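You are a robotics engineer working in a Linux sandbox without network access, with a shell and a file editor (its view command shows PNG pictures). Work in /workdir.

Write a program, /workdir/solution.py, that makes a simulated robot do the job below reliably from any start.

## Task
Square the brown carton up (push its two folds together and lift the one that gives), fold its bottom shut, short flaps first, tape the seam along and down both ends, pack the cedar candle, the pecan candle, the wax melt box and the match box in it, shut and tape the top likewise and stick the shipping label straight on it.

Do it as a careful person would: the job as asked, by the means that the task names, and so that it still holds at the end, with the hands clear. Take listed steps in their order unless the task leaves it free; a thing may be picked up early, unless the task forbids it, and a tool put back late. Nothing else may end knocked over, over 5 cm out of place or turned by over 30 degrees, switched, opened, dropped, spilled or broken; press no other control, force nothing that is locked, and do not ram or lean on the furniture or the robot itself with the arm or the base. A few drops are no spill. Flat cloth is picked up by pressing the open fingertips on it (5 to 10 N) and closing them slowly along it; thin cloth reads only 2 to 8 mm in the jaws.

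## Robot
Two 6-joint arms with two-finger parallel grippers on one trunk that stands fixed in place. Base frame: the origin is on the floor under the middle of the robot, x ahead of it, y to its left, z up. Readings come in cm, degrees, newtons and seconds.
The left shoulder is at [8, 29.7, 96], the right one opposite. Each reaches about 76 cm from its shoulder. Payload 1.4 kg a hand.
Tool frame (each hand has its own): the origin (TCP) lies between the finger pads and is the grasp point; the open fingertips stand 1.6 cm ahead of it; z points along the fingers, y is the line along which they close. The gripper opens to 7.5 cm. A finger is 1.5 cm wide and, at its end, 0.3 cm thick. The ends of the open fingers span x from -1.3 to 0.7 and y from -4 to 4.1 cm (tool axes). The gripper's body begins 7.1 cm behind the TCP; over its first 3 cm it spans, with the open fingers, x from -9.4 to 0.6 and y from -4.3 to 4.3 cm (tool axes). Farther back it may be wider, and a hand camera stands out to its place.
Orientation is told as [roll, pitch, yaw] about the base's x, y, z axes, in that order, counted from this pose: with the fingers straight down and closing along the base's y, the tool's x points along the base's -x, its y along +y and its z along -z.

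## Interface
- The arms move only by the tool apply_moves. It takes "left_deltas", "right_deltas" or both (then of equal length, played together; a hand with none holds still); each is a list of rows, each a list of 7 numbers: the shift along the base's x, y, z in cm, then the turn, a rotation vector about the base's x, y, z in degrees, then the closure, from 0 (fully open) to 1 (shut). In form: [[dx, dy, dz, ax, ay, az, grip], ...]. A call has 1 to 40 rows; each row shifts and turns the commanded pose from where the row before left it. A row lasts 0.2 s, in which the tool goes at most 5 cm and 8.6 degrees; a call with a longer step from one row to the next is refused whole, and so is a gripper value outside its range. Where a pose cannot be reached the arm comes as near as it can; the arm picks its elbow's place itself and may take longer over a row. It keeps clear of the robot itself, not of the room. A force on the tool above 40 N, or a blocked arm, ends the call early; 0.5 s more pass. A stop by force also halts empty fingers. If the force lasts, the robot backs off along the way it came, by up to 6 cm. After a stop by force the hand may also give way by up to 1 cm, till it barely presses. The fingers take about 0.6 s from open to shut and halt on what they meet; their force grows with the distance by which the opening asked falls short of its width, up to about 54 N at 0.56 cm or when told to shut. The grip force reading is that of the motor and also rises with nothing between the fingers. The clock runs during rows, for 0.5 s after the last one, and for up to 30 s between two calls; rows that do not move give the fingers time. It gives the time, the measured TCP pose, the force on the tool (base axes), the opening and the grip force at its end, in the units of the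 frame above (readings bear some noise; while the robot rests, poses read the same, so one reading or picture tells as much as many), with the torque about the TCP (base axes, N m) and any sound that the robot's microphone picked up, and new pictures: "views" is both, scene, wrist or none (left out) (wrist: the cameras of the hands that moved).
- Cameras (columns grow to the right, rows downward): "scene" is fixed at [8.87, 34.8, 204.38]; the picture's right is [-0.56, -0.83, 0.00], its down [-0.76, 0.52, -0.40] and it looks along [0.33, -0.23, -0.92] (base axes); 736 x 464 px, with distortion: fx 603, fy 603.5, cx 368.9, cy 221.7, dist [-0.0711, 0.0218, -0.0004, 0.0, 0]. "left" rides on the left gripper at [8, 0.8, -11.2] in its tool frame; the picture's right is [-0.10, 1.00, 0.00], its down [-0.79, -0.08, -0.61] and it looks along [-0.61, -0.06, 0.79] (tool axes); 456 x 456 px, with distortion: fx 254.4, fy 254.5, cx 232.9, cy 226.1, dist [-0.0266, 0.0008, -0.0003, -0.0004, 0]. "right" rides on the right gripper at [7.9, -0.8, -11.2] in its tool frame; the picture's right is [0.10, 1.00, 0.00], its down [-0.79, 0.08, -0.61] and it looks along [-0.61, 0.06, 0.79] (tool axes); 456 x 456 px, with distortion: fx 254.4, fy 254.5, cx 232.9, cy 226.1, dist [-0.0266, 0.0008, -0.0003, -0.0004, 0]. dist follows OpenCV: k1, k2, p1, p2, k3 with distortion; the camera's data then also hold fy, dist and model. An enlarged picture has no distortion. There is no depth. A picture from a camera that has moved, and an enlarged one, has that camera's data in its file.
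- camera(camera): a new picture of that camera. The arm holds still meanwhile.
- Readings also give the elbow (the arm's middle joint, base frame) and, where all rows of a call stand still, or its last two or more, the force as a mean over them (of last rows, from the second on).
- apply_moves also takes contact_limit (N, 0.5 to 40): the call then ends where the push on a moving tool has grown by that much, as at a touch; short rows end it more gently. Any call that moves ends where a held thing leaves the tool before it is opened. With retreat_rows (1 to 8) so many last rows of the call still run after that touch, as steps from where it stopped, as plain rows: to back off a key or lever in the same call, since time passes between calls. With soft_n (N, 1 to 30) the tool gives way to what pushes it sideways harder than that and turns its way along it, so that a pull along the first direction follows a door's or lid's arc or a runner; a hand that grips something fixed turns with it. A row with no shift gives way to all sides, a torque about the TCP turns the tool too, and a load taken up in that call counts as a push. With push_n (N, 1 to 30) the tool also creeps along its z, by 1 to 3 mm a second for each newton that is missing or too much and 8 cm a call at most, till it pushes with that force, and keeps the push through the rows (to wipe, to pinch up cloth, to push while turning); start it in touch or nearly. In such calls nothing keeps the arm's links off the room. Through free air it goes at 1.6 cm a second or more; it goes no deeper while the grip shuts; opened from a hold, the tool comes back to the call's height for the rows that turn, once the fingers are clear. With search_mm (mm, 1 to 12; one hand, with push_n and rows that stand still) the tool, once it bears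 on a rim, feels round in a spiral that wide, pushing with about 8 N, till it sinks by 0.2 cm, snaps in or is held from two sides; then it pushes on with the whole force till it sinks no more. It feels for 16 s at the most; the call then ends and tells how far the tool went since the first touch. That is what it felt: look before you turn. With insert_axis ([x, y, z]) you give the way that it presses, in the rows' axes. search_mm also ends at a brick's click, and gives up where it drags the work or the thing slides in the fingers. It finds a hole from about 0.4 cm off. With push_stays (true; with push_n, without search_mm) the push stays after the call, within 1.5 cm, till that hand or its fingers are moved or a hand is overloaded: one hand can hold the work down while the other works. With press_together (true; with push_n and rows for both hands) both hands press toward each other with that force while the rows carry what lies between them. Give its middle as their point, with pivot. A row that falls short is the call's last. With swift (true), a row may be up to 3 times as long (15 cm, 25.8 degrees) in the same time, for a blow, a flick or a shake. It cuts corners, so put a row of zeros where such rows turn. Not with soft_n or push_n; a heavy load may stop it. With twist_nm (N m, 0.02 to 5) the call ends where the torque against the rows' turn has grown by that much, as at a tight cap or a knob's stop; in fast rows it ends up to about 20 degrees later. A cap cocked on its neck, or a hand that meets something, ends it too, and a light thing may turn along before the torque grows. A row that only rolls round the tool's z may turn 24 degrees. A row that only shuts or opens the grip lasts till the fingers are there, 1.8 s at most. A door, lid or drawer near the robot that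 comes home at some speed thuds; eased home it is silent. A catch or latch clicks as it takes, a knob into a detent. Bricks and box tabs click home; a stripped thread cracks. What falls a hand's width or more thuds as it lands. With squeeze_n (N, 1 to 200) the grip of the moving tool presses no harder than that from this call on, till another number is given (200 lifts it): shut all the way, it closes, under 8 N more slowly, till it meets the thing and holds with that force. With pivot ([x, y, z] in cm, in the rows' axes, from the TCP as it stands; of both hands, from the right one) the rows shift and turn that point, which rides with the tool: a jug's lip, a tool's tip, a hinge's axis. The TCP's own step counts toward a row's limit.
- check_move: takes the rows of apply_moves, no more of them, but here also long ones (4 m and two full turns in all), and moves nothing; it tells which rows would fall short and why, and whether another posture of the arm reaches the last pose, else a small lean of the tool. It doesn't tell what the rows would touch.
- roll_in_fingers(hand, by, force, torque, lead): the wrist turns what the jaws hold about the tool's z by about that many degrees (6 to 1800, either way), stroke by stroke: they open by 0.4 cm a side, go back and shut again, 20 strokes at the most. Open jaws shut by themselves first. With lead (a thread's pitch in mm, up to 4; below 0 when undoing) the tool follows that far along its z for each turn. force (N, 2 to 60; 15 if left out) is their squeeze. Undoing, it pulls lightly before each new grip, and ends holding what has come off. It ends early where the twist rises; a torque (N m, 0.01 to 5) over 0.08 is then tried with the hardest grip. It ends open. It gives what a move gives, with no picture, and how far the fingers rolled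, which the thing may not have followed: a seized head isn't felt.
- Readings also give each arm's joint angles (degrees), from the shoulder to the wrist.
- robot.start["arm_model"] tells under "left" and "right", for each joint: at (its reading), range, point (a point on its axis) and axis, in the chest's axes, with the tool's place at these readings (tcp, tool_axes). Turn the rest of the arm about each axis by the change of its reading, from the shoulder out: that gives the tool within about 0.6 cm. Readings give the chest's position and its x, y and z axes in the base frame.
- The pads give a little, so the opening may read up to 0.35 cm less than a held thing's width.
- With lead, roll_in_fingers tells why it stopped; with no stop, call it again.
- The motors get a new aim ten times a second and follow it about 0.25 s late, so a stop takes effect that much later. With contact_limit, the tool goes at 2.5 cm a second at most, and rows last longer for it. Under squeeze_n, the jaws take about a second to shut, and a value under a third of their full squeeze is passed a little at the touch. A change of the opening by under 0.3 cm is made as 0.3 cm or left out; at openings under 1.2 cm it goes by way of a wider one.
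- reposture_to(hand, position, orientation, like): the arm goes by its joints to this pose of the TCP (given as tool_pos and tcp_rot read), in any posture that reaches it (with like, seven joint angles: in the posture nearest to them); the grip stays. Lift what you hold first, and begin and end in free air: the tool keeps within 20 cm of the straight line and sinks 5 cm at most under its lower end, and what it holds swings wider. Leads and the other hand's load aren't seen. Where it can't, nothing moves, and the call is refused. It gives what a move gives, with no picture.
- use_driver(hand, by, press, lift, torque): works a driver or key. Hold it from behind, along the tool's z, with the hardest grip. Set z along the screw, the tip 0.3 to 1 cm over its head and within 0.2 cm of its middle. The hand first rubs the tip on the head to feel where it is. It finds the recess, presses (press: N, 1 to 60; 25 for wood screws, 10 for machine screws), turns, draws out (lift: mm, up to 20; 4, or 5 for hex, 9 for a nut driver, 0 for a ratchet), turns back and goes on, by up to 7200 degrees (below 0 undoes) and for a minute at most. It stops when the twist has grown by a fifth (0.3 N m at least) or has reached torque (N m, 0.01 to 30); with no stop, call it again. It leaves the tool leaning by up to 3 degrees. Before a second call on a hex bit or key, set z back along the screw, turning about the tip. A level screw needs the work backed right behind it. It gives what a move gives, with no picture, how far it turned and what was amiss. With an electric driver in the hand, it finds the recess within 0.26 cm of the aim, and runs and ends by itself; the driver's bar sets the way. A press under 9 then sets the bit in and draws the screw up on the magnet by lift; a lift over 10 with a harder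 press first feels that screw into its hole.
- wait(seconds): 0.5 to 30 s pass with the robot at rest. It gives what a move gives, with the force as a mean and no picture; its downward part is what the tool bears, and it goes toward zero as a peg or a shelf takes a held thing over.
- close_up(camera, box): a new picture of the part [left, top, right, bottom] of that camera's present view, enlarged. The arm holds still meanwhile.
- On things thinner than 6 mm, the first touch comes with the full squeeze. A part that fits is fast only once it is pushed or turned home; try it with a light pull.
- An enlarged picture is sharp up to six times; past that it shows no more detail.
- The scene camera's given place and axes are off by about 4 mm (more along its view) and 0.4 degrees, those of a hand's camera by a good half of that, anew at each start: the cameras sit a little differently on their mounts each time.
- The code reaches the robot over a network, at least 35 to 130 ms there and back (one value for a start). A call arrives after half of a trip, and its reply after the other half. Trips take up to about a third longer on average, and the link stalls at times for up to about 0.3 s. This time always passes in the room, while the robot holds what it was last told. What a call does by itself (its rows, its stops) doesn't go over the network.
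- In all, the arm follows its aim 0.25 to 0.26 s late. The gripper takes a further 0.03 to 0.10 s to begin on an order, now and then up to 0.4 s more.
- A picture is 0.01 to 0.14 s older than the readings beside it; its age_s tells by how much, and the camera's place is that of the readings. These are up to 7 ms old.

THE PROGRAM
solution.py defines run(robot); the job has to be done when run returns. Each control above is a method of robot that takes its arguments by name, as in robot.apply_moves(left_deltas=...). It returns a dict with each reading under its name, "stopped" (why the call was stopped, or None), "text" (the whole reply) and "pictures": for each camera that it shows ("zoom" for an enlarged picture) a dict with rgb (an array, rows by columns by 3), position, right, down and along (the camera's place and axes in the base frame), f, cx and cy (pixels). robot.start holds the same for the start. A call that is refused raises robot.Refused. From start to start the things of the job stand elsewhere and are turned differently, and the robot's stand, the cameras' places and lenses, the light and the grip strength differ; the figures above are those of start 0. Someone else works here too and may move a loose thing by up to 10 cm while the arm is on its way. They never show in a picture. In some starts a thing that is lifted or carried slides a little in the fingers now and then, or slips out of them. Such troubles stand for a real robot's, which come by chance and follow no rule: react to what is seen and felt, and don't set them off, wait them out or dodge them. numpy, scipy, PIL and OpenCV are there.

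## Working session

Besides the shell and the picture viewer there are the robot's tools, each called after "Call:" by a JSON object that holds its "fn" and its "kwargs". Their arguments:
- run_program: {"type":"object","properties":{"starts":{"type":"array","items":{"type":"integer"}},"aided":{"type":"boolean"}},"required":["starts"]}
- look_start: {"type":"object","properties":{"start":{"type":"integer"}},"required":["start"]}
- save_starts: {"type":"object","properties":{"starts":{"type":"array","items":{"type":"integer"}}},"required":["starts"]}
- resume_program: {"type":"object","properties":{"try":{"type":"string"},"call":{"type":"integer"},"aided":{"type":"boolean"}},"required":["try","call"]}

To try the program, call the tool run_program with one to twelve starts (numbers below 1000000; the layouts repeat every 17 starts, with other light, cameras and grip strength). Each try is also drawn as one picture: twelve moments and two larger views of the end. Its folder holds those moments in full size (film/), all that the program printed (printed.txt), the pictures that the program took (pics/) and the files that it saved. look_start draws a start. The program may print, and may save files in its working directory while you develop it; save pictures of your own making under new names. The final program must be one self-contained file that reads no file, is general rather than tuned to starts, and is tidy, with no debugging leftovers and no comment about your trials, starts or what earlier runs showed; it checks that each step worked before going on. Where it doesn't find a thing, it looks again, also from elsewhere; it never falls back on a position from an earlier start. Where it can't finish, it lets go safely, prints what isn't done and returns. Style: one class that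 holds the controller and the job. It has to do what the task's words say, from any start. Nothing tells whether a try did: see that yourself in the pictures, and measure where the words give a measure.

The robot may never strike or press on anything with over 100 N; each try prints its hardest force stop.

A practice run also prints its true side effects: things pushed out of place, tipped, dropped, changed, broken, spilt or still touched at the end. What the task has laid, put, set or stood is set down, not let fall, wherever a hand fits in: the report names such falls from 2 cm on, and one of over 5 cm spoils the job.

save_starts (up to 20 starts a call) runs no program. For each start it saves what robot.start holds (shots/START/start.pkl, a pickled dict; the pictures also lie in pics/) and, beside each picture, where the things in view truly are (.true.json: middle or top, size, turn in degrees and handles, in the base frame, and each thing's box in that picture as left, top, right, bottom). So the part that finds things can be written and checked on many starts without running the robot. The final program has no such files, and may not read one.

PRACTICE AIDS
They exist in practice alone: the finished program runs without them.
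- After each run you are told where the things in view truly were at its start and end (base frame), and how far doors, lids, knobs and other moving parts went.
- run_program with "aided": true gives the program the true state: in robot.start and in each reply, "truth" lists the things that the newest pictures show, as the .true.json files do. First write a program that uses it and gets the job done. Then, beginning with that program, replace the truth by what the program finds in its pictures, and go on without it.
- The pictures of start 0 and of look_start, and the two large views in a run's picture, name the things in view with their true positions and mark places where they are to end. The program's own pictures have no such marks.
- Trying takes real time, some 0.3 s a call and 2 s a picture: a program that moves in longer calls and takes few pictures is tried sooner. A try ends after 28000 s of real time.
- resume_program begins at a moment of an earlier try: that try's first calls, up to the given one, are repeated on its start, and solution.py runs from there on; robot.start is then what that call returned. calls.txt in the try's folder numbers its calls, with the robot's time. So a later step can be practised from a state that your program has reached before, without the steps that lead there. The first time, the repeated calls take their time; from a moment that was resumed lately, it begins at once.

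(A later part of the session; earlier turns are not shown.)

```bash
cd /workdir && cat src/p0_geom.py
```

```text
"""Makes up a flat carton, packs it, tapes it and labels it with a two-armed robot.

Lengths are in cm, angles in degrees, forces in N. Poses are 4 x 4 matrices in the base frame.
"""
import itertools

import cv2
import numpy as np
from scipy.optimize import least_squares
from scipy.spatial.transform import Rotation

X, Y, Z = np.eye(3)
DOWN = np.diag([-1., 1., -1.])
SIDE = {'left': 1, 'right': -1}
OTHER = {'left': 'right', 'right': 'left'}
TABLE, TRAY = 76., 76.4
FREE_AIR = 3.

# The arms. Joints: swing, shoulder, elbow, wrist pitch, wrist yaw, roll.
SHOULDER_OUT, UPPER_ARM, FOREARM, WRIST_LINK = 2., 26.4, 25.22, 7.4
WRIST = np.array([-4.4, 0, -16.63])
FINGERTIP = np.array([0, 0, 1.6])
TIP_BALLS = 16
PALM = np.array([.65, 0, -2.2])
JOINT_LOW = np.array([-140, -88, 3, -74.2, -88, -118])
JOINT_HIGH = np.array([140, 118, 161.2, 101.8, 88, 118])
LINK_GUARD = np.array([.6, .3, 1.1, 2.9, 1, 0, 0, 0, 0, 1.5, 1])
JOINT_STIFFNESS = np.array([80., 80, 80, 10, 10, 10])
# How large the errors usually are. An arm's: six joint offsets, its camera's shift and turn, its base's shift and tilt.
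ARM_ERRORS = np.array([1, 1, 1, 2.5, 2, 2, .2, .2, .25, .25, .25, .25, .8, .8, .5, .6, .6])
SCENE_ERRORS = np.array([.4, .4, .5, .35, .35, .35])
JOINT_PLAY = .2
GOOD_FIT = .42
CAMERA, SIGHT = np.array([8, 0, -11.2]), np.array([-.22, 0, .975])

# The carton. Its frame has x toward the left wall, y toward the back wall and z toward the top.
LENGTH, WIDTH, CARD, FLAP = 21., 14.5, .35, 7.35
LONG_HINGE, SHORT_HINGE = 5.1, 4.7
LONG_WALLS = ('front', 'back')
WALLS = {'front': LENGTH, 'back': LENGTH, 'left': WIDTH, 'right': WIDTH}
HINGE = {wall: LONG_HINGE if wall in LONG_WALLS else SHORT_HINGE for wall in WALLS}
REACH, FLOOR = LONG_HINGE + FLAP, CARD / 2 - SHORT_HINGE
FLAT, OVERBEND = 2., 135.
ENTRY_GAP, ENTRY_LEAN = .7, {'left': -25, 'right': -15}
PINCH, ITEM_SQUEEZE = 8., 14.
CREASE_DEPTH = 3.2

# The tape gun. Its frame has its origin at the head end of the handle, x toward the head and z along the roll's axis.
GUN_HEIGHT, GUN_WEIGHT = 2.9, 5.
HUB, HUB_RADIUS, HANDLE = np.array([5.9, 2.8, 2.5]), 3.67, np.array([-6.5, 0, 0])
GUN_CENTRE, ROLLER, ROLLER_RADIUS = np.array([4., 1, 0]), np.array([16.55, -3.3, 0]), 1.2
GUN_BALLS = np.array([(x, 0, 0, 1.7) for x in (-11.5, -9, -6.5, -4, -1.5)]
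                     + [(6.15 + 2.7 * np.cos(a), 2.7 + 2.7 * np.sin(a), 0, 3.1) for a in np.arange(8) * np.pi / 4]
                     + [(x, y, z, 1.3) for x, y in ((1, -1.3), (8, -2), (13, -2), (16.5, -3.3)) for z in (-1.7, 1.7)])

# The roller's way round the seam: along it, above it, the gun's lean, and the push along the seam and down.
ONTO_THE_TOP = [(3, 5, -40, 0, 0), (3, 3, -40, 0, 0), (3, 1.2, -40, 0, 0), (3, 1.2, -40, 0, 7)]
UP_THE_WALL = [(-15, -6, 0, 0, 0), (-13.5, -6, 3, 0, 0), (-12.05, -6, 6, 0, 0), (-12.05, -6, 6, 6, 0),
               (-12.05, -3, 6, 6, 0), (-12.05, -1, 6, 4, 0), (-12.05, .4, 6, 1.8, 0), (-10, 1.3, 4, 0, 0),
               (-8.3, 1.2, -2, 0, 5), (-5, 1.2, -17, 0, 7), (-1, 1.2, -31, 0, 7), (3, 1.2, -40, 0, 7)]
DOWN_THE_WALL = [(6, 1.2, -45, 0, 7), (9.5, 1.2, -50, 0, 6), (11.5, 1, -52, 0, 3), (12.05, -.5, -52, -1.5, 0),
                 (12.05, -2, -52, -5, 0), (12.05, -5.5, -52, -6, 0)]
CUT = [(12.05, -5.5, -40, -3, 2), (13.5, -5.5, -25, 0, 3), (16, -5.5, -10, 0, 3), (18, -1, -10, 0, 0)]

# The label lies on its feeder. Its frame has x toward its far end.
LABEL_LENGTH, LABEL_WIDTH, LABEL_HEIGHT, LABEL_BITE = 11.4, 7.6, 83.5, 1.3

# Colours as the direction and its spread in the plane of log(red / green) and log(blue / green).
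HUES = {'green': (-138, 25), 'orange': (-54, 14), 'red': (-10, 17), 'purple': (55, 35), 'teal': (178, 20)}


def vec(*values):
    return np.array(values, float)


def unit(v):
    return v / np.linalg.norm(v, axis=-1, keepdims=True)


def sin(degrees):
    return np.sin(np.radians(degrees))


def cos(degrees):
    return np.cos(np.radians(degrees))


def heading(v):
    return np.degrees(np.arctan2(v[1], v[0]))


def wrap(degrees, period=360):
    return (degrees + period / 2) % period - period / 2


def rot(axis, degrees):
    return Rotation.from_rotvec(unit(np.asarray(axis, float)) * degrees, degrees=True).as_matrix()


def rotvec(R):
    return Rotation.from_matrix(R).as_rotvec(degrees=True)


def axes(z, x):
    """The rotation whose z is the given one and whose x is as near to the given one as can be."""
    z = unit(np.asarray(z, float))
    x = unit(x - z * np.dot(x, z))
    return np.column_stack([x, np.cross(z, x), z])


def pose(position=(0, 0, 0), R=np.eye(3)):
    M = np.eye(4)
    M[:3, :3], M[:3, 3] = R, position
    return M


def tip_pose(point, R, aside=0.):
    """The tool pose that has the end of the fingers, or a place so far aside of it along y, at this point."""
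    return pose(point - R @ (FINGERTIP + aside * Y), R)


def leaning(yaw=0., outward=0., leftward=0.):
    """The tool's axes with the fingers swung from straight down, all then turned by the yaw."""
    return rot(Z, yaw) @ rot(X, leftward) @ rot(Y, -outward) @ DOWN


def nudge(p, point):
    """A shift by the first three values and a turn about the point by the last three."""
    return pose(point + p[:3], Rotation.from_rotvec(p[3:], degrees=True).as_matrix()) @ pose(-point)


def apply(M, points):
    return np.asarray(points, float) @ M[:3, :3].T + M[:3, 3]


def inverse(M):
    return np.linalg.inv(M)


def shifted(M, step):
    return pose(step) @ M


def backed(M, distance):
    return M @ pose((0, 0, -distance))


def turned(M, point, axis, degrees):
    R = rot(axis, degrees)
    return pose(point - R @ point, R) @ M


def blend(A, B, s):
    turn = Rotation.from_rotvec(s * rotvec(B[:3, :3] @ A[:3, :3].T), degrees=True).as_matrix()
    return pose(A[:3, 3] + s * (B[:3, 3] - A[:3, 3]), turn @ A[:3, :3])


def steps_between(A, B, step, turn):
    far = max(np.linalg.norm(B[:3, 3] - A[:3, 3]) / step, np.linalg.norm(rotvec(B[:3, :3] @ A[:3, :3].T)) / turn)
    return max(1, int(np.ceil(far - 1e-6)))


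def densified(poses, step=3., turn=10.):
    out = [poses[0]]
    for A, B in zip(poses, poses[1:]):
        n = steps_between(A, B, step, turn)
        out += [blend(A, B, k / n) for k in range(1, n + 1)]
    return np.array(out)


def in_step(paths, step, turn):
    """Cuts the hands' paths into equally many short steps, so that they reach their waypoints together."""
    rows = {hand: [path[0]] for hand, path in paths.items()}
    for i in range(max(map(len, paths.values())) - 1):
        legs = {hand: (path[min(i, len(path) - 1)], path[min(i + 1, len(path) - 1)]) for hand, path in paths.items()}
        n = max(steps_between(A, B, step, turn) for A, B in legs.values())
        for hand, (A, B) in legs.items():
            rows[hand] += [blend(A, B, k / n) for k in range(1, n + 1)]
    return rows


def arm_base(hand):
    return vec(6, 30 * SIDE[hand], 96)


def solve_joints(hand, M, offsets=0., give=0.):
    """The joint angles for tool poses, and how far inside their limits they are (below 0: out of reach).

    Give: the degrees that the wrist's joints have to keep in hand in order to press.
    """
    R = M[..., :3, :3]
    wrist = M[..., :3, 3] + R @ WRIST - arm_base(hand)
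    swing = np.arctan2(wrist[..., 1], wrist[..., 0])
    out = np.stack([np.cos(swing), np.sin(swing), 0 * swing], -1)
    z = R[..., 2]
    pitch = np.arctan2((z * out).sum(-1), -z[..., 2])
    r = (wrist * out).sum(-1) - SHOULDER_OUT - WRIST_LINK * np.sin(pitch)
    up = wrist[..., 2] + WRIST_LINK * np.cos(pitch)
    span = np.hypot(r, up)
    elbow = np.arccos(np.clip((span ** 2 - UPPER_ARM ** 2 - FOREARM ** 2) / (2 * UPPER_ARM * FOREARM), -1, 1))
    shoulder = np.arctan2(r, up) - np.arctan2(FOREARM * np.sin(elbow), UPPER_ARM + FOREARM * np.cos(elbow))
    k = out * np.cos(pitch)[..., None] + Z * np.sin(pitch)[..., None]
    yaw = np.arcsin(np.clip((z * np.cross(Z, out)).sum(-1), -1, 1))
    roll = np.arctan2((R[..., 1] * k).sum(-1), -(R[..., 0] * k).sum(-1))
    q = wrap(np.degrees(np.stack([swing, shoulder, elbow, np.pi - pitch - shoulder - elbow, yaw, roll], -1)))
    margin = (np.minimum(q - offsets - JOINT_LOW, JOINT_HIGH - q + offsets) - give * (np.arange(6) > 2)).min(-1)
    return q, np.minimum(margin, 15 * (UPPER_ARM + FOREARM - 0.5 - span))


def arm_frames(hand, q):
    """The tool poses for joint angles, with a point on each joint's axis and that axis."""
    swing, shoulder, elbow, bend, yaw, roll = np.radians(np.moveaxis(q, -1, 0))[..., None]
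    out = X * np.cos(swing) + Y * np.sin(swing)
    side = np.cross(Z, out)
    link = lambda a: out * np.sin(a) + Z * np.cos(a)
    total = shoulder + elbow + bend
    p0 = arm_base(hand) + 0 * out
    p1 = p0 + SHOULDER_OUT * out
    p2 = p1 + UPPER_ARM * link(shoulder)
    p3 = p2 + FOREARM * link(shoulder + elbow)
    p4 = p3 + WRIST_LINK * link(total)
    k = link(total - np.pi / 2)
    z = link(total) * np.cos(yaw) + side * np.sin(yaw)
    x = -k * np.cos(roll) - np.cross(z, k) * np.sin(roll)
    M = np.zeros(q.shape[:-1] + (4, 4))
    M[..., :3, :3] = np.stack([x, np.cross(z, x), z], -1)
    M[..., :3, 3] = p4 - M[..., :3, :3] @ WRIST
    M[..., 3, 3] = 1
    return M, np.stack([p0, p1, p2, p3, p4, p4], -2), np.stack([Z + 0 * z, side, side, side, k, z], -2)


def loaded(hand, M, force, point=None):
    """The command that leaves the soft arm at M while the tool exerts this force at the point."""
    q = solve_joints(hand, M)[0]
    _, points, joint_axes = arm_frames(hand, q)
    point = apply(M, FINGERTIP) if point is None else point
    torque = np.cross(joint_axes, point - points) @ force / 100
    return arm_frames(hand, np.clip(q + np.degrees(torque / JOINT_STIFFNESS), JOINT_LOW + 1, JOINT_HIGH - 1))[0]


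def base_error(hand, errors):
    return nudge(np.r_[errors[12:], 0], arm_base(hand))


def true_pose(hand, read, errors):
    """Where the tool truly is when the arm, which has these errors, reads that pose."""
    return base_error(hand, errors) @ arm_frames(hand, solve_joints(hand, read)[0] + errors[:6])[0]


def read_pose(hand, true, errors):
    return arm_frames(hand, solve_joints(hand, inverse(base_error(hand, errors)) @ true)[0] - errors[:6])[0]


def camera_error(hand, read, errors):
    """The motion that takes the hand's camera from where it is read to where it truly is."""
    return true_pose(hand, read, errors) @ nudge(errors[6:12], CAMERA) @ inverse(read)


def hand_balls(hand, gap):
    """Balls (x, y, z, radius in the tool frame) that cover the fingers, the gripper's body and its camera."""
    balls = []
    for z, out, radius, xs in ((1.35, .15, .25, (-.35, .35)), (0, .3, .35, (.25, -.6, -1.3)),
                               (-2, .55, .6, (0, -1.5, -3)), (-4.3, 1.1, 1, (-.4, -2.5, -4.5)),
                               (-5.8, 1.9, 1, (-.4, -3, -6, -8.5))):
        balls += [(x, s * (gap / 2 + out), z, radius) for s in (-1, 1) for x in xs]
    balls += [(x, y, -7.5, 1.3) for x in (-.6, -4.4, -8.2) for y in (-3.1, 0, 3.1)]
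    balls += [(-8.3, 0, -9.5, 1.5), (-4.4, 0, -10.5, 3), (-4.4, 0, -13.5, 3.1), (-4.4, 0, -16.6, 3.3)]
    balls += [(x, SIDE[hand] * .5, -11.5, .7) for x in (1, 2.5, 4, 5.5)] + [(8.7, SIDE[hand] * .8, -11.8, 1.8)]
    return np.array(balls)


def arm_balls(hand, q, tool_balls):
    """Balls in the base frame that cover the arm, after those that ride on its tool."""
    M, points, joint_axes = arm_frames(hand, q)
    shoulder, elbow, pitch, wrist = np.moveaxis(points[..., 1:5, :], -2, 0)
    k, along = joint_axes[..., 4, :], unit(pitch - elbow)
    knee = elbow + 5.8 * np.cross(along, joint_axes[..., 2, :]) + 1.4 * along
    links = [(wrist + 5.3 * k, 3.7), ((wrist + 4 * k + pitch) / 2, 3.7), (pitch, 4.4), (elbow, 5), (knee, 4.6)]
    links += [(knee + (pitch - knee) * t, 3.9) for t in (.2, .4, .6, .8)]
    links += [(elbow + (shoulder - elbow) * t, 3.9) for t in (.2, .4)]
    riding = np.einsum('...ij,kj->...ki', M[..., :3, :3], tool_balls[:, :3]) + M[..., None, :3, 3]
    centres = np.concatenate([riding, np.stack([p for p, _ in links], -2)], -2)
    radii = np.r_[tool_balls[:, 3], [r for _, r in links]]
    return np.concatenate([centres, np.broadcast_to(radii[:, None], centres.shape[:-1] + (1,))], -1)


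def box_gap(balls, box):
    """The least distance from the balls to a box given as (pose of its middle, half sizes)."""
    M, half = box
    d = np.abs((balls[..., :3] - M[:3, 3]) @ M[:3, :3]) - half
    return (np.linalg.norm(np.maximum(d, 0), axis=-1) + np.minimum(d.max(-1), 0) - balls[..., 3]).min(-1)


def arm_gap(balls, others):
    """The least distance between two arms, less what the robot itself keeps free round their links."""
    r, s = (b[..., 3] + np.r_[np.zeros(b.shape[-2] - len(LINK_GUARD)), LINK_GUARD] for b in (balls, others))
    d = np.linalg.norm(balls[..., :, None, :3] - others[..., None, :, :3], axis=-1)
    return (d - r[..., :, None] - s[..., None, :]).min((-1, -2))


def box_corners(M, half):
    return apply(M, np.array(list(itertools.product((-1, 1), repeat=3))) * half)


def spun(degrees, axis=2):
    """A turn about the frame's x, y or z as a pose."""
    M, (i, j) = np.eye(4), ((1, 2), (2, 0), (0, 1))[axis]
    M[[i, i, j, j], [i, j, i, j]] = cos(degrees), -sin(degrees), sin(degrees), cos(degrees)
    return M


def wall_frame(wall, angle=90.):
    """The pose of the middle of a wall's inner face in the carton's frame, y inward."""
    if wall in LONG_WALLS:
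        side = 1 if wall == 'back' else -1
        return pose(side * WIDTH / 2 * vec(-cos(angle), sin(angle), 0)) @ spun(90 + 90 * side)
    return pose(SIDE[wall] * LENGTH / 2 * X) @ spun(90 + 90 * SIDE[wall] - angle)


def flap_frame(wall, end, fold=0., angle=90.):
    """A flap's pose at the middle of its hinge: x along it, y toward its inner side, z out to its edge."""
    return wall_frame(wall, angle) @ pose((0, -CARD / 2, end * HINGE[wall]), np.diag([end, 1., end])) @ spun(-fold, 0)


def carton_plates(K, folds=None, angle=90.):
    """The walls and flaps as boxes. Folds holds the flaps' angles by (wall, end); end is 1 on top, -1 below."""
    plates = {}
    for wall, width in WALLS.items():
        plates['carton ' + wall] = (K @ wall_frame(wall, angle) @ pose((0, -CARD / 2, 0)), vec(width / 2, CARD / 2, HINGE[wall]))
        for end in (1, -1):
            flap = flap_frame(wall, end, (folds or {}).get((wall, end), 0.), angle) @ pose((0, 0, FLAP / 2))
            plates[f'carton {wall} {end}'] = (K @ flap, vec(width / 2 - .3, CARD / 2, FLAP / 2))
    return plates


def plate_corners(plates):
    return np.concatenate([box_corners(*plate) for plate in plates.values()])


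def plate_points(plates):
    grid = np.array([(x, 0, z) for x in np.linspace(-1, 1, 7) for z in (-1, 0, 1)])
    return np.concatenate([apply(M, grid * half) for M, half in plates.values()])


def standing(K, folds=None, angle=90.):
    """The carton's pose raised or lowered so that it rests on the table."""
    return shifted(K, (TABLE - plate_corners(carton_plates(K, folds, angle))[:, 2].min()) * Z)


def lying(flat, angle):
    """The carton's pose while it lies on its front wall, whose frame has x toward the top flaps."""
    return flat @ pose((0, -WIDTH / 2 * cos(angle), CARD + WIDTH / 2 * sin(angle)), np.column_stack([Y, Z, X]))


def lying_frame(K, angle):
    """The frame of the front wall on which the carton lies."""
    return K @ inverse(lying(np.eye(4), angle))


def carry_path(start, end, corners, lift=1., count=12):
    """Carton poses from start to end with its lowest corner just clear of the table."""
    path = []
    for s in np.linspace(0, 1, count):
        K = blend(start, end, s)
        path.append(shifted(K, (TABLE + lift * min(1, 6 * s, 6 - 6 * s) - apply(K, corners)[:, 2].min()) * Z))


def project(picture, points):
    """The pixels at which a picture shows these points."""
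    d = np.asarray(points, float) - picture['position']
    depth = np.maximum(d @ picture['along'], 1e-3)
    x, y = d @ picture['right'] / depth, d @ picture['down'] / depth
    if picture.get('dist') is not None:
        k1, k2, p1, p2, k3 = picture['dist']
        r = np.minimum(x * x + y * y, 2.5)
        g = 1 + r * (k1 + r * (k2 + r * k3))
        x, y = x * g + 2 * p1 * x * y + p2 * (r + 2 * x * x), y * g + p1 * (r + 2 * y * y) + 2 * p2 * x * y
    return np.stack([picture['f'] * x + picture['cx'], picture.get('fy', picture['f']) * y + picture['cy']], -1)


def in_view(picture, points, border=2):
    pixels = project(picture, points)
    return ((pixels > border).all(-1) & (pixels < np.array(picture['rgb'].shape[1::-1]) - 1 - border).all(-1)
            & (unit(points - picture['position']) @ picture['along'] > .55))


def moved_picture(picture, M):
    """The picture as if its camera stood moved by M."""
    turn = {name: M[:3, :3] @ picture[name] for name in ('right', 'down', 'along')}
    return {**picture, **turn, 'position': apply(M, picture['position'])}


def rays(picture, pixels):
    pixels = np.asarray(pixels, float)
    K = np.array([[picture['f'], 0, picture['cx']], [0, picture.get('fy', picture['f']), picture['cy']], [0, 0, 1]])
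    dist = None if picture.get('dist') is None else np.array(picture['dist'], float)
    n = cv2.undistortPoints(pixels.reshape(-1, 1, 2), K, dist).reshape(pixels.shape)
    return n[..., :1] * np.array(picture['right']) + n[..., 1:] * np.array(picture['down']) + picture['along']


def on_plane(picture, pixels, height):
    d = rays(picture, pixels)
    return picture['position'] + d * ((height - picture['position'][2]) / d[..., 2:])


def seen_at(picture, image, points):
    """The values of an image of the picture's size at a grid of points in space; zero outside of it."""
    pixels = project(picture, points).astype(np.float32)
    return cv2.remap(image, pixels[..., 0], pixels[..., 1], cv2.INTER_LINEAR)


def grid(frame, xs, ys, z=0.):
    return apply(frame, np.stack(np.broadcast_arrays(xs[:, None], ys[None, :], z), -1))


def tint(picture, blur=1.):
    """For each pixel: the logs of red and of blue over green, and the log of green."""
    logs = np.log(cv2.GaussianBlur(picture['rgb'].astype(np.float32), (0, 0), blur) + 6)
    return np.dstack([logs[..., 0] - logs[..., 1], logs[..., 2] - logs[..., 1], logs[..., 1]])


def card_likeness(picture, inside):
    """From 1 where a pixel has the colour that the points on the carton have, to -1; 0 on the robot's black parts."""
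    tints = tint(picture)
    samples = seen_at(picture, tints, inside).reshape(-1, 3)
    samples = samples[(samples[:, 0] > .05) & (samples[:, 1] < -.15)]
    if not len(samples):
        return np.zeros(tints.shape[:2], np.float32)
    card = np.median(samples[samples[:, 0] <= np.quantile(samples[:, 0], .7)], axis=0)
    apart = np.hypot((tints[..., 0] - card[0]) / .115, (tints[..., 1] - card[1]) / .22)
    black = (tints[..., 2] < card[2] - .45) & (np.hypot(tints[..., 0], tints[..., 1]) < .22)
    return np.where(black, 0, np.clip(2.5 * (1 - apart), -1, 1)).astype(np.float32)


def palm_pose(K, end, wall, style, angle):
    """The pose of a hand whose fingers lie with their flat side on a flap's edge.

    Style: the place along the flap, the fingers' heading off the inward one, their dip at first and at last, the roll.
    """
    along, across, first, last, roll = np.moveaxis(np.asarray(style, float), -1, 0)
    dip = first + (last - first) * np.clip((angle - 40) / 45, 0, 1)
    R = Rotation.from_euler('ZXZ', np.stack([across, -90 - dip, 90 + roll], -1), degrees=True).as_matrix()
    edge = apply(flap_frame(wall, end, angle), np.stack(np.broadcast_arrays(along, -CARD / 2, FLAP), -1))
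    M = np.zeros(R.shape[:-2] + (4, 4))
    M[..., :3, :3], M[..., :3, 3], M[..., 3, 3] = R, apply(inverse(flap_frame(wall, end)), edge) - R @ PALM, 1
    return K @ flap_frame(wall, end) @ M


def seam_frame(K, end):
    """The pose of the middle of the seam at this end: x along it, z out of the carton."""
    return K @ pose((0, 0, end * (LONG_HINGE + CARD / 2)), np.diag([1., end, end]))


def gun_grip(tilt, along, facing):
    """The tool's pose in the gun's frame: tilted toward the head, its camera on that side (facing 1) or behind (-1)."""
    return pose((along, 0, 0), axes(vec(sin(tilt), 0, -cos(tilt)), facing * X))


def gun_on(seam, along, height, lean):
    """The gun's pose with its roller at this place over the seam, the handle leaning back by so many degrees."""
    R = np.column_stack([vec(sin(lean), 0, -cos(lean)), vec(-cos(lean), 0, -sin(lean)), Y])
    return seam @ pose(vec(along, 0, height) - R @ ROLLER, R)


def moved_balls(M, balls):
    return np.c_[apply(M, balls[:, :3]), balls[:, 3]]


def label_grip(dip, roll):
    """The tool's pose in the label's frame: the fingers dip by so many degrees and pinch its near edge, above and below."""
    return tip_pose((LABEL_BITE - LABEL_LENGTH / 2) * X, axes(vec(cos(dip), 0, -sin(dip)), roll * Y))
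```

```bash
cd /workdir && cat src/p0_vis.py src/p1_ctl.py
```

```text
def first_hits(origin, directions, boxes):
    """For each ray: how far it runs before it meets a box (infinite where it meets none), and that face's normal."""
    frames, halves = map(np.array, zip(*boxes))
    start = np.einsum('bji,bj->bi', frames[:, :3, :3], origin - frames[:, :3, 3])
    d = np.einsum('bji,nj->nbi', frames[:, :3, :3], directions) + 1e-12
    near, far = (-np.sign(d) * halves - start) / d, (np.sign(d) * halves - start) / d
    length = np.where((near.max(-1) < far.min(-1)) & (far.min(-1) > 0), near.max(-1), np.inf)
    ray, box = np.arange(len(d)), length.argmin(1)
    return length[ray, box], frames[box, :3, near[ray, box].argmax(-1)]


def hidden(eye, points, balls):
    """Whether one of the balls lies between the eye and each point."""
    d, to_ball = points - eye, balls[:, :3] - eye
    along = unit(d) @ to_ball.T
    across = (to_ball ** 2).sum(1) - along ** 2
    return ((across < balls[:, 3] ** 2) & (along > 3) & (along < np.linalg.norm(d, axis=-1)[..., None])).any(-1)


def shown(picture, points):
    """Whether the points lie in the picture and the robot does not hide them."""
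    return in_view(picture, points) & ~hidden(picture['position'], points, picture['balls'])


def edge_samples(boxes, spacing):
    """Points along the boxes' edges: the box's number, the point in units of its half sizes, and the edge's axis."""
    rows = []
    for number, (_, half) in enumerate(boxes):
        for axis in range(3):
            count = int(2 * half[axis] / spacing)
            rows += [(number, *np.roll((t, a, b), axis), axis) for a in (-1, 1) for b in (-1, 1)
                     for t in (2 * np.arange(count) + 1) / max(count, 1) - 1]
    rows = np.array(rows)
    return rows[:, 0].astype(int), rows[:, 1:4], rows[:, 4].astype(int)


def on_boxes(boxes, numbers, local):
    frames, halves = map(np.array, zip(*boxes))
    return np.einsum('nij,nj->ni', frames[numbers, :3, :3], local * halves[numbers]) + frames[numbers, :3, 3]


def visible_edges(picture, boxes, spacing):
    """The edge samples that the picture shows, their normals in it, and whether they lie on the outline (normal outward)."""
    numbers, local, axis = edge_samples(boxes, spacing)
    points, eye = on_boxes(boxes, numbers, local), picture['position']
    pixels = project(picture, points)
    tangents = project(picture, on_boxes(boxes, numbers, local + .01 * np.eye(3)[axis])) - pixels
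    normals = unit(tangents[:, ::-1] * (1, -1) + 1e-9)
    distance = np.linalg.norm(points - eye, axis=1)
    step = (.12 * picture['f'] / distance)[:, None] * normals
    ways = [unit(rays(picture, pixels + side * step)) for side in (-1, 1)]
    (before, one), (after, other) = (first_hits(eye, way, boxes) for way in ways)
    outline = np.isinf(before) != np.isinf(after)
    gap = np.abs(((ways[0] * before.clip(0, 1e3)[:, None] - ways[1] * after.clip(0, 1e3)[:, None]) * one).sum(1))
    inner = np.isfinite(before + after) & ((np.abs((one * other).sum(1)) < .93) | (gap > .3))
    keep = (outline | inner) & (first_hits(eye, unit(points - eye), boxes)[0] > distance - .1) & shown(picture, points)
    normals[np.isinf(before)] *= -1
    return numbers[keep], local[keep], normals[keep], outline[keep]


def edge_evidence(picture, likeness, pixels, normals, outline, offsets):
    """From 0 to 1: how much the picture looks like each edge sample at each of its offsets along the normal."""
    pitch = np.abs(offsets[:, 1] - offsets[:, 0]).mean()
    layers = np.dstack([tint(picture, max(.7, .6 * pitch)), likeness])
    along = normals[:, None, ::-1] * (1, -1)
    lines = [(pixels[:, None] + offsets[..., None] * normals[:, None] + s * pitch * along).astype(np.float32)
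             for s in (-4, -2, 0, 2, 4)]
    values = np.mean([cv2.remap(layers, line[..., 0], line[..., 1], cv2.INTER_LINEAR, borderMode=cv2.BORDER_REPLICATE)
                      for line in lines], 0)
    side = lambda width, way: np.mean([np.roll(values, -way * k, 1) for k in range(1, width + 1)], 0)
    contrast = np.linalg.norm((side(1, 1) - side(1, -1))[..., :3] * (3, 2, 1), axis=-1)
    contrast = contrast / (contrast + .15)
    inside, outside = side(4, -1)[..., 3], side(4, 1)[..., 3]
    evidence = np.where(outline[:, None], (.3 + .7 * contrast) * np.clip(inside - outside, 0, 1.2) + .3 * contrast * inside.clip(0),
                        .7 * contrast * np.maximum(inside, outside).clip(0))
    evidence[:, :4] = evidence[:, -4:] = 0
    return evidence


def fit_boxes(views, build, guess, spread, reaches, random, spacing=1.):
    """The parameters for which the boxes that build makes of them lie on the edges in the pictures, and how well (0 to 1).

    Views: pictures with the likeness of their pixels to the thing. Reaches: cm searched in each round.
    """
    guess, spread = np.array(guess, float), np.array(spread, float)
    best, bins = guess, 24
    for reach in reaches:
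        boxes, moved = build(best), [build(best + step) for step in np.diag(.02 * spread)]
        slopes, evidence = [], []
        for picture, likeness in views:
            numbers, local, normals, outline = visible_edges(picture, boxes, spacing)
            if len(numbers) < 8:
                continue
            points = on_boxes(boxes, numbers, local)
            pixels = project(picture, points)
            pitch = np.maximum(.5, reach / bins * picture['f'] / ((points - picture['position']) @ picture['along']))
            slopes.append([((project(picture, on_boxes(b, numbers, local)) - pixels) * normals).sum(1) / pitch / .02 for b in moved])
            evidence.append(edge_evidence(picture, likeness, pixels, normals, outline, pitch[:, None] * np.arange(-bins - 4, bins + 5)))
        if not slopes:
            return guess, 0.
        slopes, evidence = np.hstack(slopes), np.vstack(evidence)
        step, quality = climb(slopes, evidence, (best - guess) / spread, random)
        best = best + step * spread
    return best, quality


def climb(slopes, evidence, strayed, random):
    """The step of the parameters, in units of their spread, that gathers the most evidence, sought from coarse to fine."""
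    count, width = evidence.shape
    places, rows = np.arange(width), np.arange(count)
    shape = np.linalg.inv(np.eye(len(slopes)) + slopes @ slopes.T / count / (width / 6) ** 2)
    steps = random.multivariate_normal(0 * strayed, shape, 1500) * random.uniform(.2, 1.5, (1500, 1))
    steps[0] = 0
    for blur in (4, 3, 2, 1.5, 1, 1, .7, .7):
        field = (evidence[:, None] * np.exp(-.5 * ((places[:, None] - places) / blur) ** 2)).max(-1)
        at = np.clip(steps @ slopes + width // 2, 0, width - 1.001)
        low = at.astype(int)
        gathered = (field[rows, low] * (low + 1 - at) + field[rows, low + 1] * (at - low)).sum(1)
        order = np.argsort(((steps + strayed) ** 2).sum(1) * .25 - gathered)[:60]
        kept, quality = steps[order], gathered[order[0]] / count
        jitter = random.normal(size=(600, len(slopes))) * (random.random((600, len(slopes))) < .3) @ np.linalg.cholesky(shape).T
        pairs = kept[random.integers(60, size=(3, 600))]
        steps = np.vstack([kept, pairs[0] + .6 * (pairs[1] - pairs[2]) + .12 * blur * jitter])
    return kept[0], quality


def colour_masks(picture, colour):
    """Masks of the pixels that have this colour, from a lenient one to a strict one."""
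    red, blue, light = np.moveaxis(tint(picture, .8), -1, 0)
    strength = np.hypot(red, blue)
    if colour == 'white':
        return [(strength < .17) & (light > level) for level in (4.85, 5.1, 5.3)]
    hue, spread = HUES[colour]
    near = np.abs(wrap(np.degrees(np.arctan2(blue, red)) - hue)) < spread
    return [near & (strength > level) for level in (.13, .25, .42, .62)]


def colour_likeness(picture, colour):
    """From 1 where a pixel has this colour to -1 where it has another; 0 on the robot's black parts."""
    red, blue, light = np.moveaxis(tint(picture, .8), -1, 0)
    hue, spread = HUES[colour]
    strength, off = np.hypot(red, blue), np.abs(wrap(np.degrees(np.arctan2(blue, red)) - hue))
    likeness = np.minimum(2.5 * (1 - off / spread), 8 * (strength - .3)).clip(-1, 1)
    return np.where((strength < .22) & (light < 4.4), 0, likeness).astype(np.float32)


def blobs(picture, colour):
    """The rays to the convex outlines of this colour's patches that lie wholly in the picture."""
    for mask in colour_masks(picture, colour):
        for contour in cv2.findContours(mask.astype(np.uint8), cv2.RETR_EXTERNAL, cv2.CHAIN_APPROX_SIMPLE)[0]:
            hull = cv2.convexHull(contour)[:, 0]
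            if cv2.contourArea(hull) > 60 and hull.min() > 0 and (hull.max(0) < np.array(mask.shape[::-1]) - 1).all():
                yield rays(picture, hull)


def fit_outline(picture, outline, build, spread):
    """The parameters for which the convex shape that build makes of them has this outline, and the misfit in cm."""
    middle = unit(unit(outline).mean(0))
    frame = axes(middle, picture['right'])
    ways = frame[:, :2] @ np.array([cos(np.arange(0, 360, 15)), sin(np.arange(0, 360, 15))])
    extent = lambda d: (d / (d @ middle)[:, None] @ ways).max(0)
    distance = (build(np.zeros(len(spread))).mean(0) - picture['position']) @ middle
    misfit = lambda p: (extent(build(p[1:] * spread) - picture['position']) - extent(outline)) * distance + .06 * p[0]
    p = least_squares(lambda p: np.r_[misfit(p) / .12, p], np.zeros(len(spread) + 1), diff_step=1e-3, max_nfev=15).x
    return p[1:] * spread, np.sqrt(np.mean(misfit(p) ** 2))


def sightings(picture, colour, shape):
    """The places, turned about the vertical, at which a patch of this colour fits the shape, each with its misfit in cm."""
    size = cv2.contourArea(cv2.convexHull(shape[:, :2].astype(np.float32)))
    for outline in blobs(picture, colour):
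        if outline[:, 2].max() > -.3:
            continue
        flat = (picture['position'] + outline * (shape[:, 2].mean() - picture['position'][2]) / outline[:, 2:])[:, :2]
        centre, (long, short), yaw = cv2.minAreaRect(flat.astype(np.float32))
        if .6 * size < long * short < 3.5 * size:
            place = lambda p: pose((centre[0] + p[0], centre[1] + p[1], 0)) @ spun(yaw + 90 * (short > long) + p[2])
            p, misfit = fit_outline(picture, outline, lambda p: apply(place(p), shape), vec(3, 3, 30))
            yield misfit, place(p)


def disc(radius, x, y, z):
    return np.array([(x + radius * cos(a), y + radius * sin(a), z) for a in range(0, 360, 10)])


def block(length, width, low, high):
    return box_corners(pose((0, 0, (low + high) / 2)), vec(length, width, high - low) / 2)


def flat_carton(picture):
    """The frame of the flat carton's front wall where the picture looks most like it, and how much it does (up to 1)."""
    xs, ys = np.arange(10, 85, .5), np.arange(-60, 60, .5)
    points = grid(np.eye(4), xs, ys, TABLE + .7)
    red, blue, _ = np.moveaxis(seen_at(picture, tint(picture), points), -1, 0)
    visible = shown(picture, points)
    brown = visible & (red > .1) & (blue < -.2)
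    if brown.sum() < 2000:
        return None, 0.
    light = np.quantile(red[brown], .08) + .07
    likeness = np.where(brown & (red < light), 1, -1).astype(np.float32) * visible
    found = []
    for yaw in range(-45, 46, 5):
        local = np.abs(grid(spun(-yaw), *[np.arange(-26, 26.1, .5)] * 2))
        beyond = np.maximum(local[..., 0] - REACH, local[..., 1] - (LENGTH + WIDTH) / 2)
        inside, ring = beyond < 0, (beyond > 0) & (beyond < 3)
        score = cv2.filter2D(likeness, -1, .7 * inside / inside.sum() - .3 * ring / ring.sum(), borderType=cv2.BORDER_CONSTANT)
        found.append((score.max(), yaw, *points.reshape(-1, 3)[score.argmax()][:2]))
    score, yaw, x, y = max(found)
    return pose((x, y, TABLE)) @ spun(yaw) @ pose((0, WIDTH / 2, 0)), score


def likeliest_shift(views, points, doubt):
    """The shift along x and y and the turn, within the doubt in cm, that put the most of these points on the thing."""
    shifts = np.array(list(itertools.product(*[np.linspace(-doubt, doubt, 1 + 2 * int(doubt / 1.5 + .5))] * 2, (0,))))
    points, found = points[::2], []
    for yaw in np.linspace(-3, 3, 7) * min(8, 1.5 * doubt):
        moved = apply(turned(np.eye(4), points.mean(0), Z, yaw), points) + shifts[:, None]
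        scores = sum(seen_at(picture, likeness, moved).mean(1) for picture, likeness in views) - .002 * np.linalg.norm(shifts, axis=1)
        found.append((scores.max() - .0005 * abs(yaw), *shifts[scores.argmax(), :2], yaw))
    return max(found)[1:]


def solve_errors(sights, middle):
    """From sights of the carton: the errors of its place (3), the scene camera (6) and each arm, and each sight's misfit."""
    usual = np.r_[2, 2, 3, SCENE_ERRORS, ARM_ERRORS, ARM_ERRORS]
    columns = {'scene': np.r_[:9], 'left': np.r_[:3, 9:26], 'right': np.r_[:3, 26:43]}

    def misfit(sight, p):
        camera, read, picture, points, pixels, normals = sight
        error = camera_error(camera, read, p[3:]) if camera in SIDE else nudge(p[3:], picture['position'])
        moved = apply(inverse(error) @ nudge(vec(p[0], p[1], 0, 0, 0, p[2]), middle), points)
        return ((project(picture, moved) - pixels) * normals).sum(1)

    p, misfits = 0 * usual, np.ones(len(sights))
    for _ in range(4):
        A, b = np.diag(usual ** -2), -p / usual ** 2
        for sight, before in zip(sights, misfits):
            k = columns[sight[0]]
            r = misfit(sight, p[k])
            J = np.array([misfit(sight, p[k] + .01 * step) - r for step in np.eye(len(k))]).T / .01
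            play = JOINT_PLAY * J[:, 3:9] * (sight[0] in SIDE)
            weighted = min(1, 2.5 / before) ** 3 * np.linalg.solve(np.eye(len(r)) * len(r) / 8 + play @ play.T, J)
            A[np.ix_(k, k)] += J.T @ weighted
            b[k] -= weighted.T @ r
        p = p + np.linalg.solve(A, b)
        misfits = [np.sqrt(np.mean(misfit(sight, p[columns[sight[0]]]) ** 2)) for sight in sights]
    return p, misfits


ITEMS = {'wax melt box': ('purple', block(7, 4.8, 0, 2.8), vec(7, 4.8, 2.8)),
         'match box': ('red', block(6.6, 4, 0, 2.2), vec(6.6, 4, 2.2)),
         'cedar candle': ('green', disc(2.35, 0, 0, 3.8), vec(5.4, 5.4, 3.8)),
         'pecan candle': ('orange', disc(2.35, 0, 0, 3.8), vec(5.4, 5.4, 3.8))}
# Where the goods go in the carton, clear of the short flaps' sweep: x and y as they are set down, and y in the end.
BERTHS = {'wax melt box': (-2.3, .3, 4.85), 'match box': (4.5, .3, 4.5),
          'cedar candle': (-2, -2.8, -4.55), 'pecan candle': (2, -.8, -.8)}
GUN_RED = [(pose(HANDLE), vec(6.5, 1.05, 1.05))] + [(pose(HUB) @ spun(a), HUB_RADIUS * vec(.988, .197, .002)) for a in np.arange(8) * 22.5]
CARRY_GRIP, WORK_GRIP = gun_grip(12, -3.5, -1), gun_grip(10, -1.5, 1)


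def top_of(picture, name, floor, half):
    """The place on a floor of these half sizes where the picture looks most like the thing's top, and how much (up to 1)."""
    colour, _, size = ITEMS[name]
    xs, ys, steps = (np.arange(-reach, reach + .01, .125) for reach in (*half, 4.5))
< truncated lines 267-272 >
...l, axis=-1) - radius) < .13 for radius in (2.05, 2.57))
        else:
            coloured, plain = (np.abs((size[:2] / 2 - np.abs(local)).min(-1) - depth) < .17 for depth in (.15, .7))
        score = cv2.filter2D(likeness, -1, (coloured / coloured.sum() - plain / plain.sum()) / 2, borderType=cv2.BORDER_REPLICATE)
        i, j = np.unravel_index(score.argmax(), score.shape)
        found.append((score.max(), xs[i], ys[j], yaw))
    score, x, y, yaw = max(found)
    return pose((x, y, size[2] / 2)) @ spun(yaw), score


def item_grip(name, yaw, tilt, side=0.):
    """The tool's pose in the frame of the thing that it holds."""
    height = max(ITEMS[name][2][2] / 2 - 1.8, -.3)
    return spun(yaw) @ spun(side, 0) @ tip_pose(vec(.2, 0, height), rot(X, 180) @ rot(Y, tilt))


def item_balls(name):
    half = ITEMS[name][2] / 2
    rim = disc(half[0] - .7, 0, 0, 0)[::3] if 'candle' in name else block(*(2 * half[:2] - 1.2), 0, 0)[::2]
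    return np.array([(x, y, z, .7) for x, y, _ in rim for z in (.7 - half[2], half[2] - .7)])


def tilt_inside(out):
    """The hand's tilt away from its camera that keeps it midway between the short flaps, so far out from the middle."""
    return 6 + 3 * out


def lean_inside(name, y):
    """The hand's lean to its side that keeps the wrist midway between the long flaps while the fingers are at y."""
    return np.sign(BERTHS[name][0]) * np.degrees(np.arcsin((y - 2.9) / 19))


def fingers_inside(name, x, y, height):
    """The tool's pose in the carton's frame, turned as for this thing's berth, with the fingertips over the floor there."""
    side = np.sign(BERTHS[name][0])
    return (pose((x, y, FLOOR + height)) @ spun(180 * (side < 0)) @ spun(lean_inside(name, y), 0)
            @ tip_pose(np.zeros(3), rot(X, 180) @ rot(Y, tilt_inside(side * x))))


def berth(name, grip):
    """The tool's pose in the carton's frame as the thing, held with this grip, meets the floor at its berth."""
    x, y, *_ = BERTHS[name]
    hand = fingers_inside(name, x, y, 0)
    balls = moved_balls(hand @ inverse(grip), item_balls(name))
    return shifted(hand, np.r_[(x, y) - balls[:, :2].mean(0), FLOOR - (balls[:, 2] - balls[:, 3]).min()])


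def tape_share(picture, frame, xs):
    """At which share of those places along the frame's x that the picture shows there is tape on both sides of the line."""
    points = grid(frame, xs, vec(-5.5, -4.5, 4.5, 5.5, -.7, .7))
    colours = seen_at(picture, tint(picture, 1.5), points)[..., :2]
    visible = shown(picture, points)
    if not visible[:, :4].any() or not visible[:, 4:].all(1).any():
        return 0.
    card = np.median(colours[:, :4][visible[:, :4]], axis=0)
    return (np.linalg.norm(colours[:, 4:] - card, axis=-1).min(1) > .13)[visible[:, 4:].all(1)].mean()


def quarters(K):
    """By how many quarter turns the carton is tumbled: 0 with its top up, 1 on its front wall, 2 with its bottom up."""
    return round(heading((K[2, 2], K[2, 1])) / 90) % 4


class Packer:
    """The controller of the two arms, and the job."""

    def __init__(self, robot):
        self.robot = robot
        self.reply = robot.start
        self.errors = {hand: 0 * ARM_ERRORS for hand in SIDE}
        self.scene, self.scene_fix = robot.start['pictures']['scene'], np.eye(4)
        self.aim = {hand: self.read(hand) for hand in SIDE}
        self.sent = dict(self.aim)
        self.lenses = {hand: moved_picture(robot.start['pictures'][hand], inverse(self.read(hand))) for hand in SIDE}
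        self.weight = {hand: (0., np.zeros(3)) for hand in SIDE}
        self.closure = {hand: 1. if self.reply[hand + '_finger_force'] > 3 else 1 - self.gap(hand) / 7.5
                        for hand in SIDE}
        self.load = {hand: np.zeros((0, 4)) for hand in SIDE}
        self.world = {'robot': (pose((4.5, 0, 87.8)), vec(12.5, 42.5, 2.5)),
                      'mast': (pose((-4, 0, 150)), vec(7, 7, 62)),
                      'table': (pose((70, 0, TABLE - 20)), vec(50, 120, 20))}
        self.carton, self.folds, self.angle = None, {}, FLAT
        self.items, self.packed, self.gun, self.label = {}, {}, None, None
        self.random = np.random.default_rng(0)

    # ---- readings

    def call(self, name, **arguments):
        reply = getattr(self.robot, name)(**arguments)
        if 'left_tool_pos' in reply:
            self.reply = reply
        return reply

    def read(self, hand):
        turn = Rotation.from_euler('xyz', self.reply[hand + '_tcp_rot'], degrees=True).as_matrix()
        return pose(self.reply[hand + '_tool_pos'], turn @ DOWN)

    def measured(self, hand):
        return true_pose(hand, self.read(hand), self.errors[hand])

    def joints(self, hand, M, give=0.):
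        errors = self.errors[hand]
        return solve_joints(hand, M)[0], solve_joints(hand, inverse(base_error(hand, errors)) @ M, errors[:6], give)[1]

    def lag(self, hand, point=FINGERTIP):
        """How far this point of the tool has come to rest short of its aim."""
        return apply(self.aim[hand], point) - apply(self.measured(hand), point)

    def tip(self, hand):
        return apply(self.measured(hand), FINGERTIP)

    def gap(self, hand):
        return self.reply[hand + '_finger_gap']

    def force(self, hand):
        return np.array(self.reply[hand + '_wrist_force'], float)

    def place_carton(self, K, folds=None, angle=None):
        """Notes the carton's pose, and such of its flaps' angles and its walls' angle as have changed."""
        self.carton, self.folds, self.angle = K, {**self.folds, **(folds or {})}, angle or self.angle
        self.world.update(carton_plates(K, self.folds, self.angle))

    def place_item(self, name, M):
        self.items[name], self.world['item ' + name] = M, (M, ITEMS[name][2] / 2)

    # ---- moving

    def bearing(self, hand, M):
        """The command that brings the hand to M, given the arm's errors and the weight of what it holds."""
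        weight, centre = self.weight[hand]
        return read_pose(hand, loaded(hand, M, weight * Z, apply(M, centre)) if weight else M, self.errors[hand])

    def follow(self, paths, gaps=None, step=2.5, turn=6., hold=1, **options):
        """Takes the hands through their waypoints in step with each other. False if the robot stopped short."""
        for hand, gap in (gaps or {}).items():
            self.closure[hand] = float(np.clip(1 - gap / 7.5, 0, 1))
        paths = {hand: [self.aim[hand], *paths.get(hand, [self.aim[hand]])] for hand in {**paths, **(gaps or {})}}
        rows = in_step(paths, step, turn)
        self.aim.update({hand: poses[-1] for hand, poses in rows.items()})
        rows = {hand: [self.sent[hand]] + [self.bearing(hand, M) for M in poses[1:]] for hand, poses in rows.items()}
        rows = in_step(rows, min(1.5 * step, 4.9), min(1.5 * turn, 8.5))
        rows = {hand: poses + poses[-1:] * hold for hand, poses in rows.items()}
        for first in range(0, max(map(len, rows.values())) - 1, 40):
            part = {hand: poses[first:first + 41] for hand, poses in rows.items()}
            deltas = {hand + '_deltas': [np.r_[B[:3, 3] - A[:3, 3], rotvec(B[:3, :3] @ A[:3, :3].T),
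                                               self.closure[hand]].tolist() for A, B in zip(poses, poses[1:])]
                      for hand, poses in part.items()}
            reply = self.call('apply_moves', **deltas, **options)
            if reply['stopped'] or any('out of reach' in key for key in reply):
                for hand in part:
                    self.aim[hand], self.sent[hand] = self.measured(hand), self.read(hand)
                return False
            self.sent.update({hand: poses[-1] for hand, poses in part.items()})
        return True

    def move(self, hand, *poses, gap=None, **options):
        return self.follow({hand: poses or [self.aim[hand]]}, None if gap is None else {hand: gap}, **options)

    def reach(self, hand, M, step=1.):
        """Takes the hand to M, leading it by what it trails."""
        self.move(hand, shifted(M, self.lag(hand).clip(-.8, .8)), step=step)
        for _ in range(2):
            off = apply(M, FINGERTIP) - self.tip(hand)
            if np.linalg.norm(off) > .2:
                self.move(hand, shifted(self.aim[hand], off.clip(-.7, .7)), step=step)

    def balls(self, hand, q, gap=None):
        gap = self.gap(hand) if gap is None else gap
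        return arm_balls(hand, q, np.vstack([hand_balls(hand, gap), self.load[hand]]))

    def clearances(self, hand, q, gap=None, skip=()):
        """For each of these joint angles: how near the arm comes to each known thing, and to the other arm."""
        balls = self.balls(hand, q, gap)
        near = [box_gap(balls, box) for name, box in self.world.items() if not name.startswith(tuple(skip))]
        if 'arm' not in skip:
            other = OTHER[hand]
            near.append(arm_gap(balls, self.balls(other, solve_joints(other, self.aim[other])[0])))
        return np.stack(near, -1)

    def clear_of(self, points, skip=('table', 'carton')):
        """How near these points, or balls, come to the other things."""
        balls = np.c_[points, 0 * points[:, 0]][:, :4]
        return min(box_gap(balls, box) for name, box in self.world.items() if not name.startswith(skip))

    def room(self, hand, poses, gap=None, skip=('arm',)):
        """The least room along a path in cm, where four degrees from a joint's limit count as one."""
        q, margin = self.joints(hand, densified(poses))
        leap = np.abs(np.diff(q, axis=0)).max(initial=0)
        return min(margin.min() / 4, margin.min() - 3, (60 - leap) / 4, self.clearances(hand, q, gap, skip).min())

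    def rooms(self, hand, paths, gap, skip=(), touched=None, give=0):
        """For many paths of equal length: the least room along each, and the arm's balls at each of their poses.

        Touched lists a box for each pose, which only the fingers may meet. Give: degrees that the wrist needs to press.
        """
        q, margin = self.joints(hand, np.asarray(paths), give)
        balls = self.balls(hand, q, gap)
        room = np.minimum(margin.min(1), 70 - np.abs(np.diff(q, axis=1)).max((1, 2), initial=0)) / 4
        room = np.minimum(room, self.joints(hand, np.asarray(paths))[1].min(1) - 3)
        live = room > -2
        for name, box in self.world.items():
            if not name.startswith(tuple(skip)):
                room[live] = np.minimum(room[live], box_gap(balls[live], box).min(1, initial=9))
        for k, box in enumerate(touched or ()):
            room[live] = np.minimum(room[live], .8 + box_gap(balls[live, k, TIP_BALLS:], box))
        return room, balls

    def way_out(self, hand, M, gap, skip=()):
        """The pose in free air to which a short straight way leads from M, away from all that is near."""
        ways = np.array([*(unit(vec(*v)) for v in itertools.product((-1, 0, 1), (-1, 0, 1), (0, 1)) if any(v)), -M[:3, 2]])
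        lengths = np.array([0, .7, 1.5, 2.5, 4, 6, 8.5])
        poses = np.array([[shifted(M, way * length) for length in lengths] for way in ways])
        q, margin = self.joints(hand, poses)
        near = np.minimum(self.clearances(hand, q, gap, skip), FREE_AIR)
        loss = (np.minimum(near[:, :1], 1.5) - near).clip(0).max(-1) + (min(3, margin[0, 0]) - margin).clip(0)
        score = near.min(-1) - 3 * np.maximum.accumulate(loss, axis=1) - .06 * lengths
        return poses[np.unravel_index(score.argmax(), score.shape)]

    def plan(self, hand, first, last, gap, skip):
        """Tool poses that lead from the first to the last clear of everything, by way of random waypoints if need be."""
        start, end = solve_joints(hand, np.array([first, last]))[0]
        ends = self.clearances(hand, np.array([start, end]), gap, skip)
        weight = vec(3, 3, 2, 1.3, 1.3, .8)
        for wanted, spread, count in ((3, 0, 0), (3, 15, 1), (3, 30, 1), (2.5, 25, 2), (1.5, 35, 2), (1, 40, 3)):
            middles = np.linspace(start, end, count + 2)[1:-1]
            vias = middles + self.random.normal(size=(120 if count else 1, count, 6)) * spread * 1.5 / weight
            routes = [np.vstack([start, np.clip(via, JOINT_LOW + 8, JOINT_HIGH - 8), end]) for via in vias]
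            for route in sorted(routes, key=lambda r: np.linalg.norm(np.diff(r, axis=0) * weight, axis=1).sum()):
                q = np.vstack([np.linspace(a, b, 2 + int(np.linalg.norm((b - a) * weight) / 6))[1:]
                               for a, b in zip(route, route[1:])])
                gone = np.linalg.norm((q[:, None] - (start, end)) * weight, axis=-1)
                least = np.minimum(wanted, (ends - .3 + .02 * gone[..., None]).min(1))
                if all((self.clearances(hand, q[part], gap, skip) >= least[part]).all()
                       for part in (slice(2, None, 5), slice(None))):
                    return list(arm_frames(hand, q)[0])
        raise RuntimeError(f'no free way for the {hand} hand')

    def travel(self, hand, goal, gap=None, skip=()):
        """Takes the hand out into free air, through it, and in to the goal."""
        if self.joints(hand, goal)[1] < 0:
            raise RuntimeError(f'the {hand} hand cannot reach its next place')
        widest = max(self.gap(hand), gap or 0)
        for _ in range(3):
            first, last = self.way_out(hand, self.aim[hand], self.gap(hand), skip), self.way_out(hand, goal, widest, skip)
            way, kept = self.plan(hand, first, last, widest, skip), [first]
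            for here, after in zip(way, way[1:]):
                if steps_between(kept[-1], after, 4, 8) > 1:
                    kept.append(here)
            if ((np.allclose(first, self.aim[hand]) or self.move(hand, first, step=1.5, hold=0))
                    and self.move(hand, *kept[1:], last, gap=gap, step=4, turn=8)
                    and (np.allclose(last, goal) or self.move(hand, goal, step=1.5))):
                return
        raise RuntimeError(f'the {hand} hand is held up on its way')

    def park(self, hand, target=None):
        """Takes the hand out of the other one's way, to where the arm hides little of the target from the scene camera."""
        target = vec(45, 0, TABLE + 5) if target is None else target
        places = [(swing, out, z) for swing in (20, 40, 60, 80, 100) for out, z in ((22, 101), (30, 104))]
        poses = np.array([pose(arm_base(hand) * (1, 1, 0) + rot(Z, SIDE[hand] * swing) @ (out, 0, z), leaning(SIDE[hand] * swing, 20))
                          for swing, out, z in places])
        points = grid(pose(target), np.linspace(-15, 15, 7), np.linspace(-20, 20, 9))
        hides = [hidden(self.scene['position'], points, balls + (0, 0, 0, 1)).mean()
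                 for balls in self.balls(hand, solve_joints(hand, poses)[0])]
        goal = poses[np.argmin(np.array(hides) + np.linspace(0, .06, len(poses)))]
        if np.linalg.norm(self.aim[hand][:3, 3] - goal[:3, 3]) > 2:
            self.travel(hand, goal)
```

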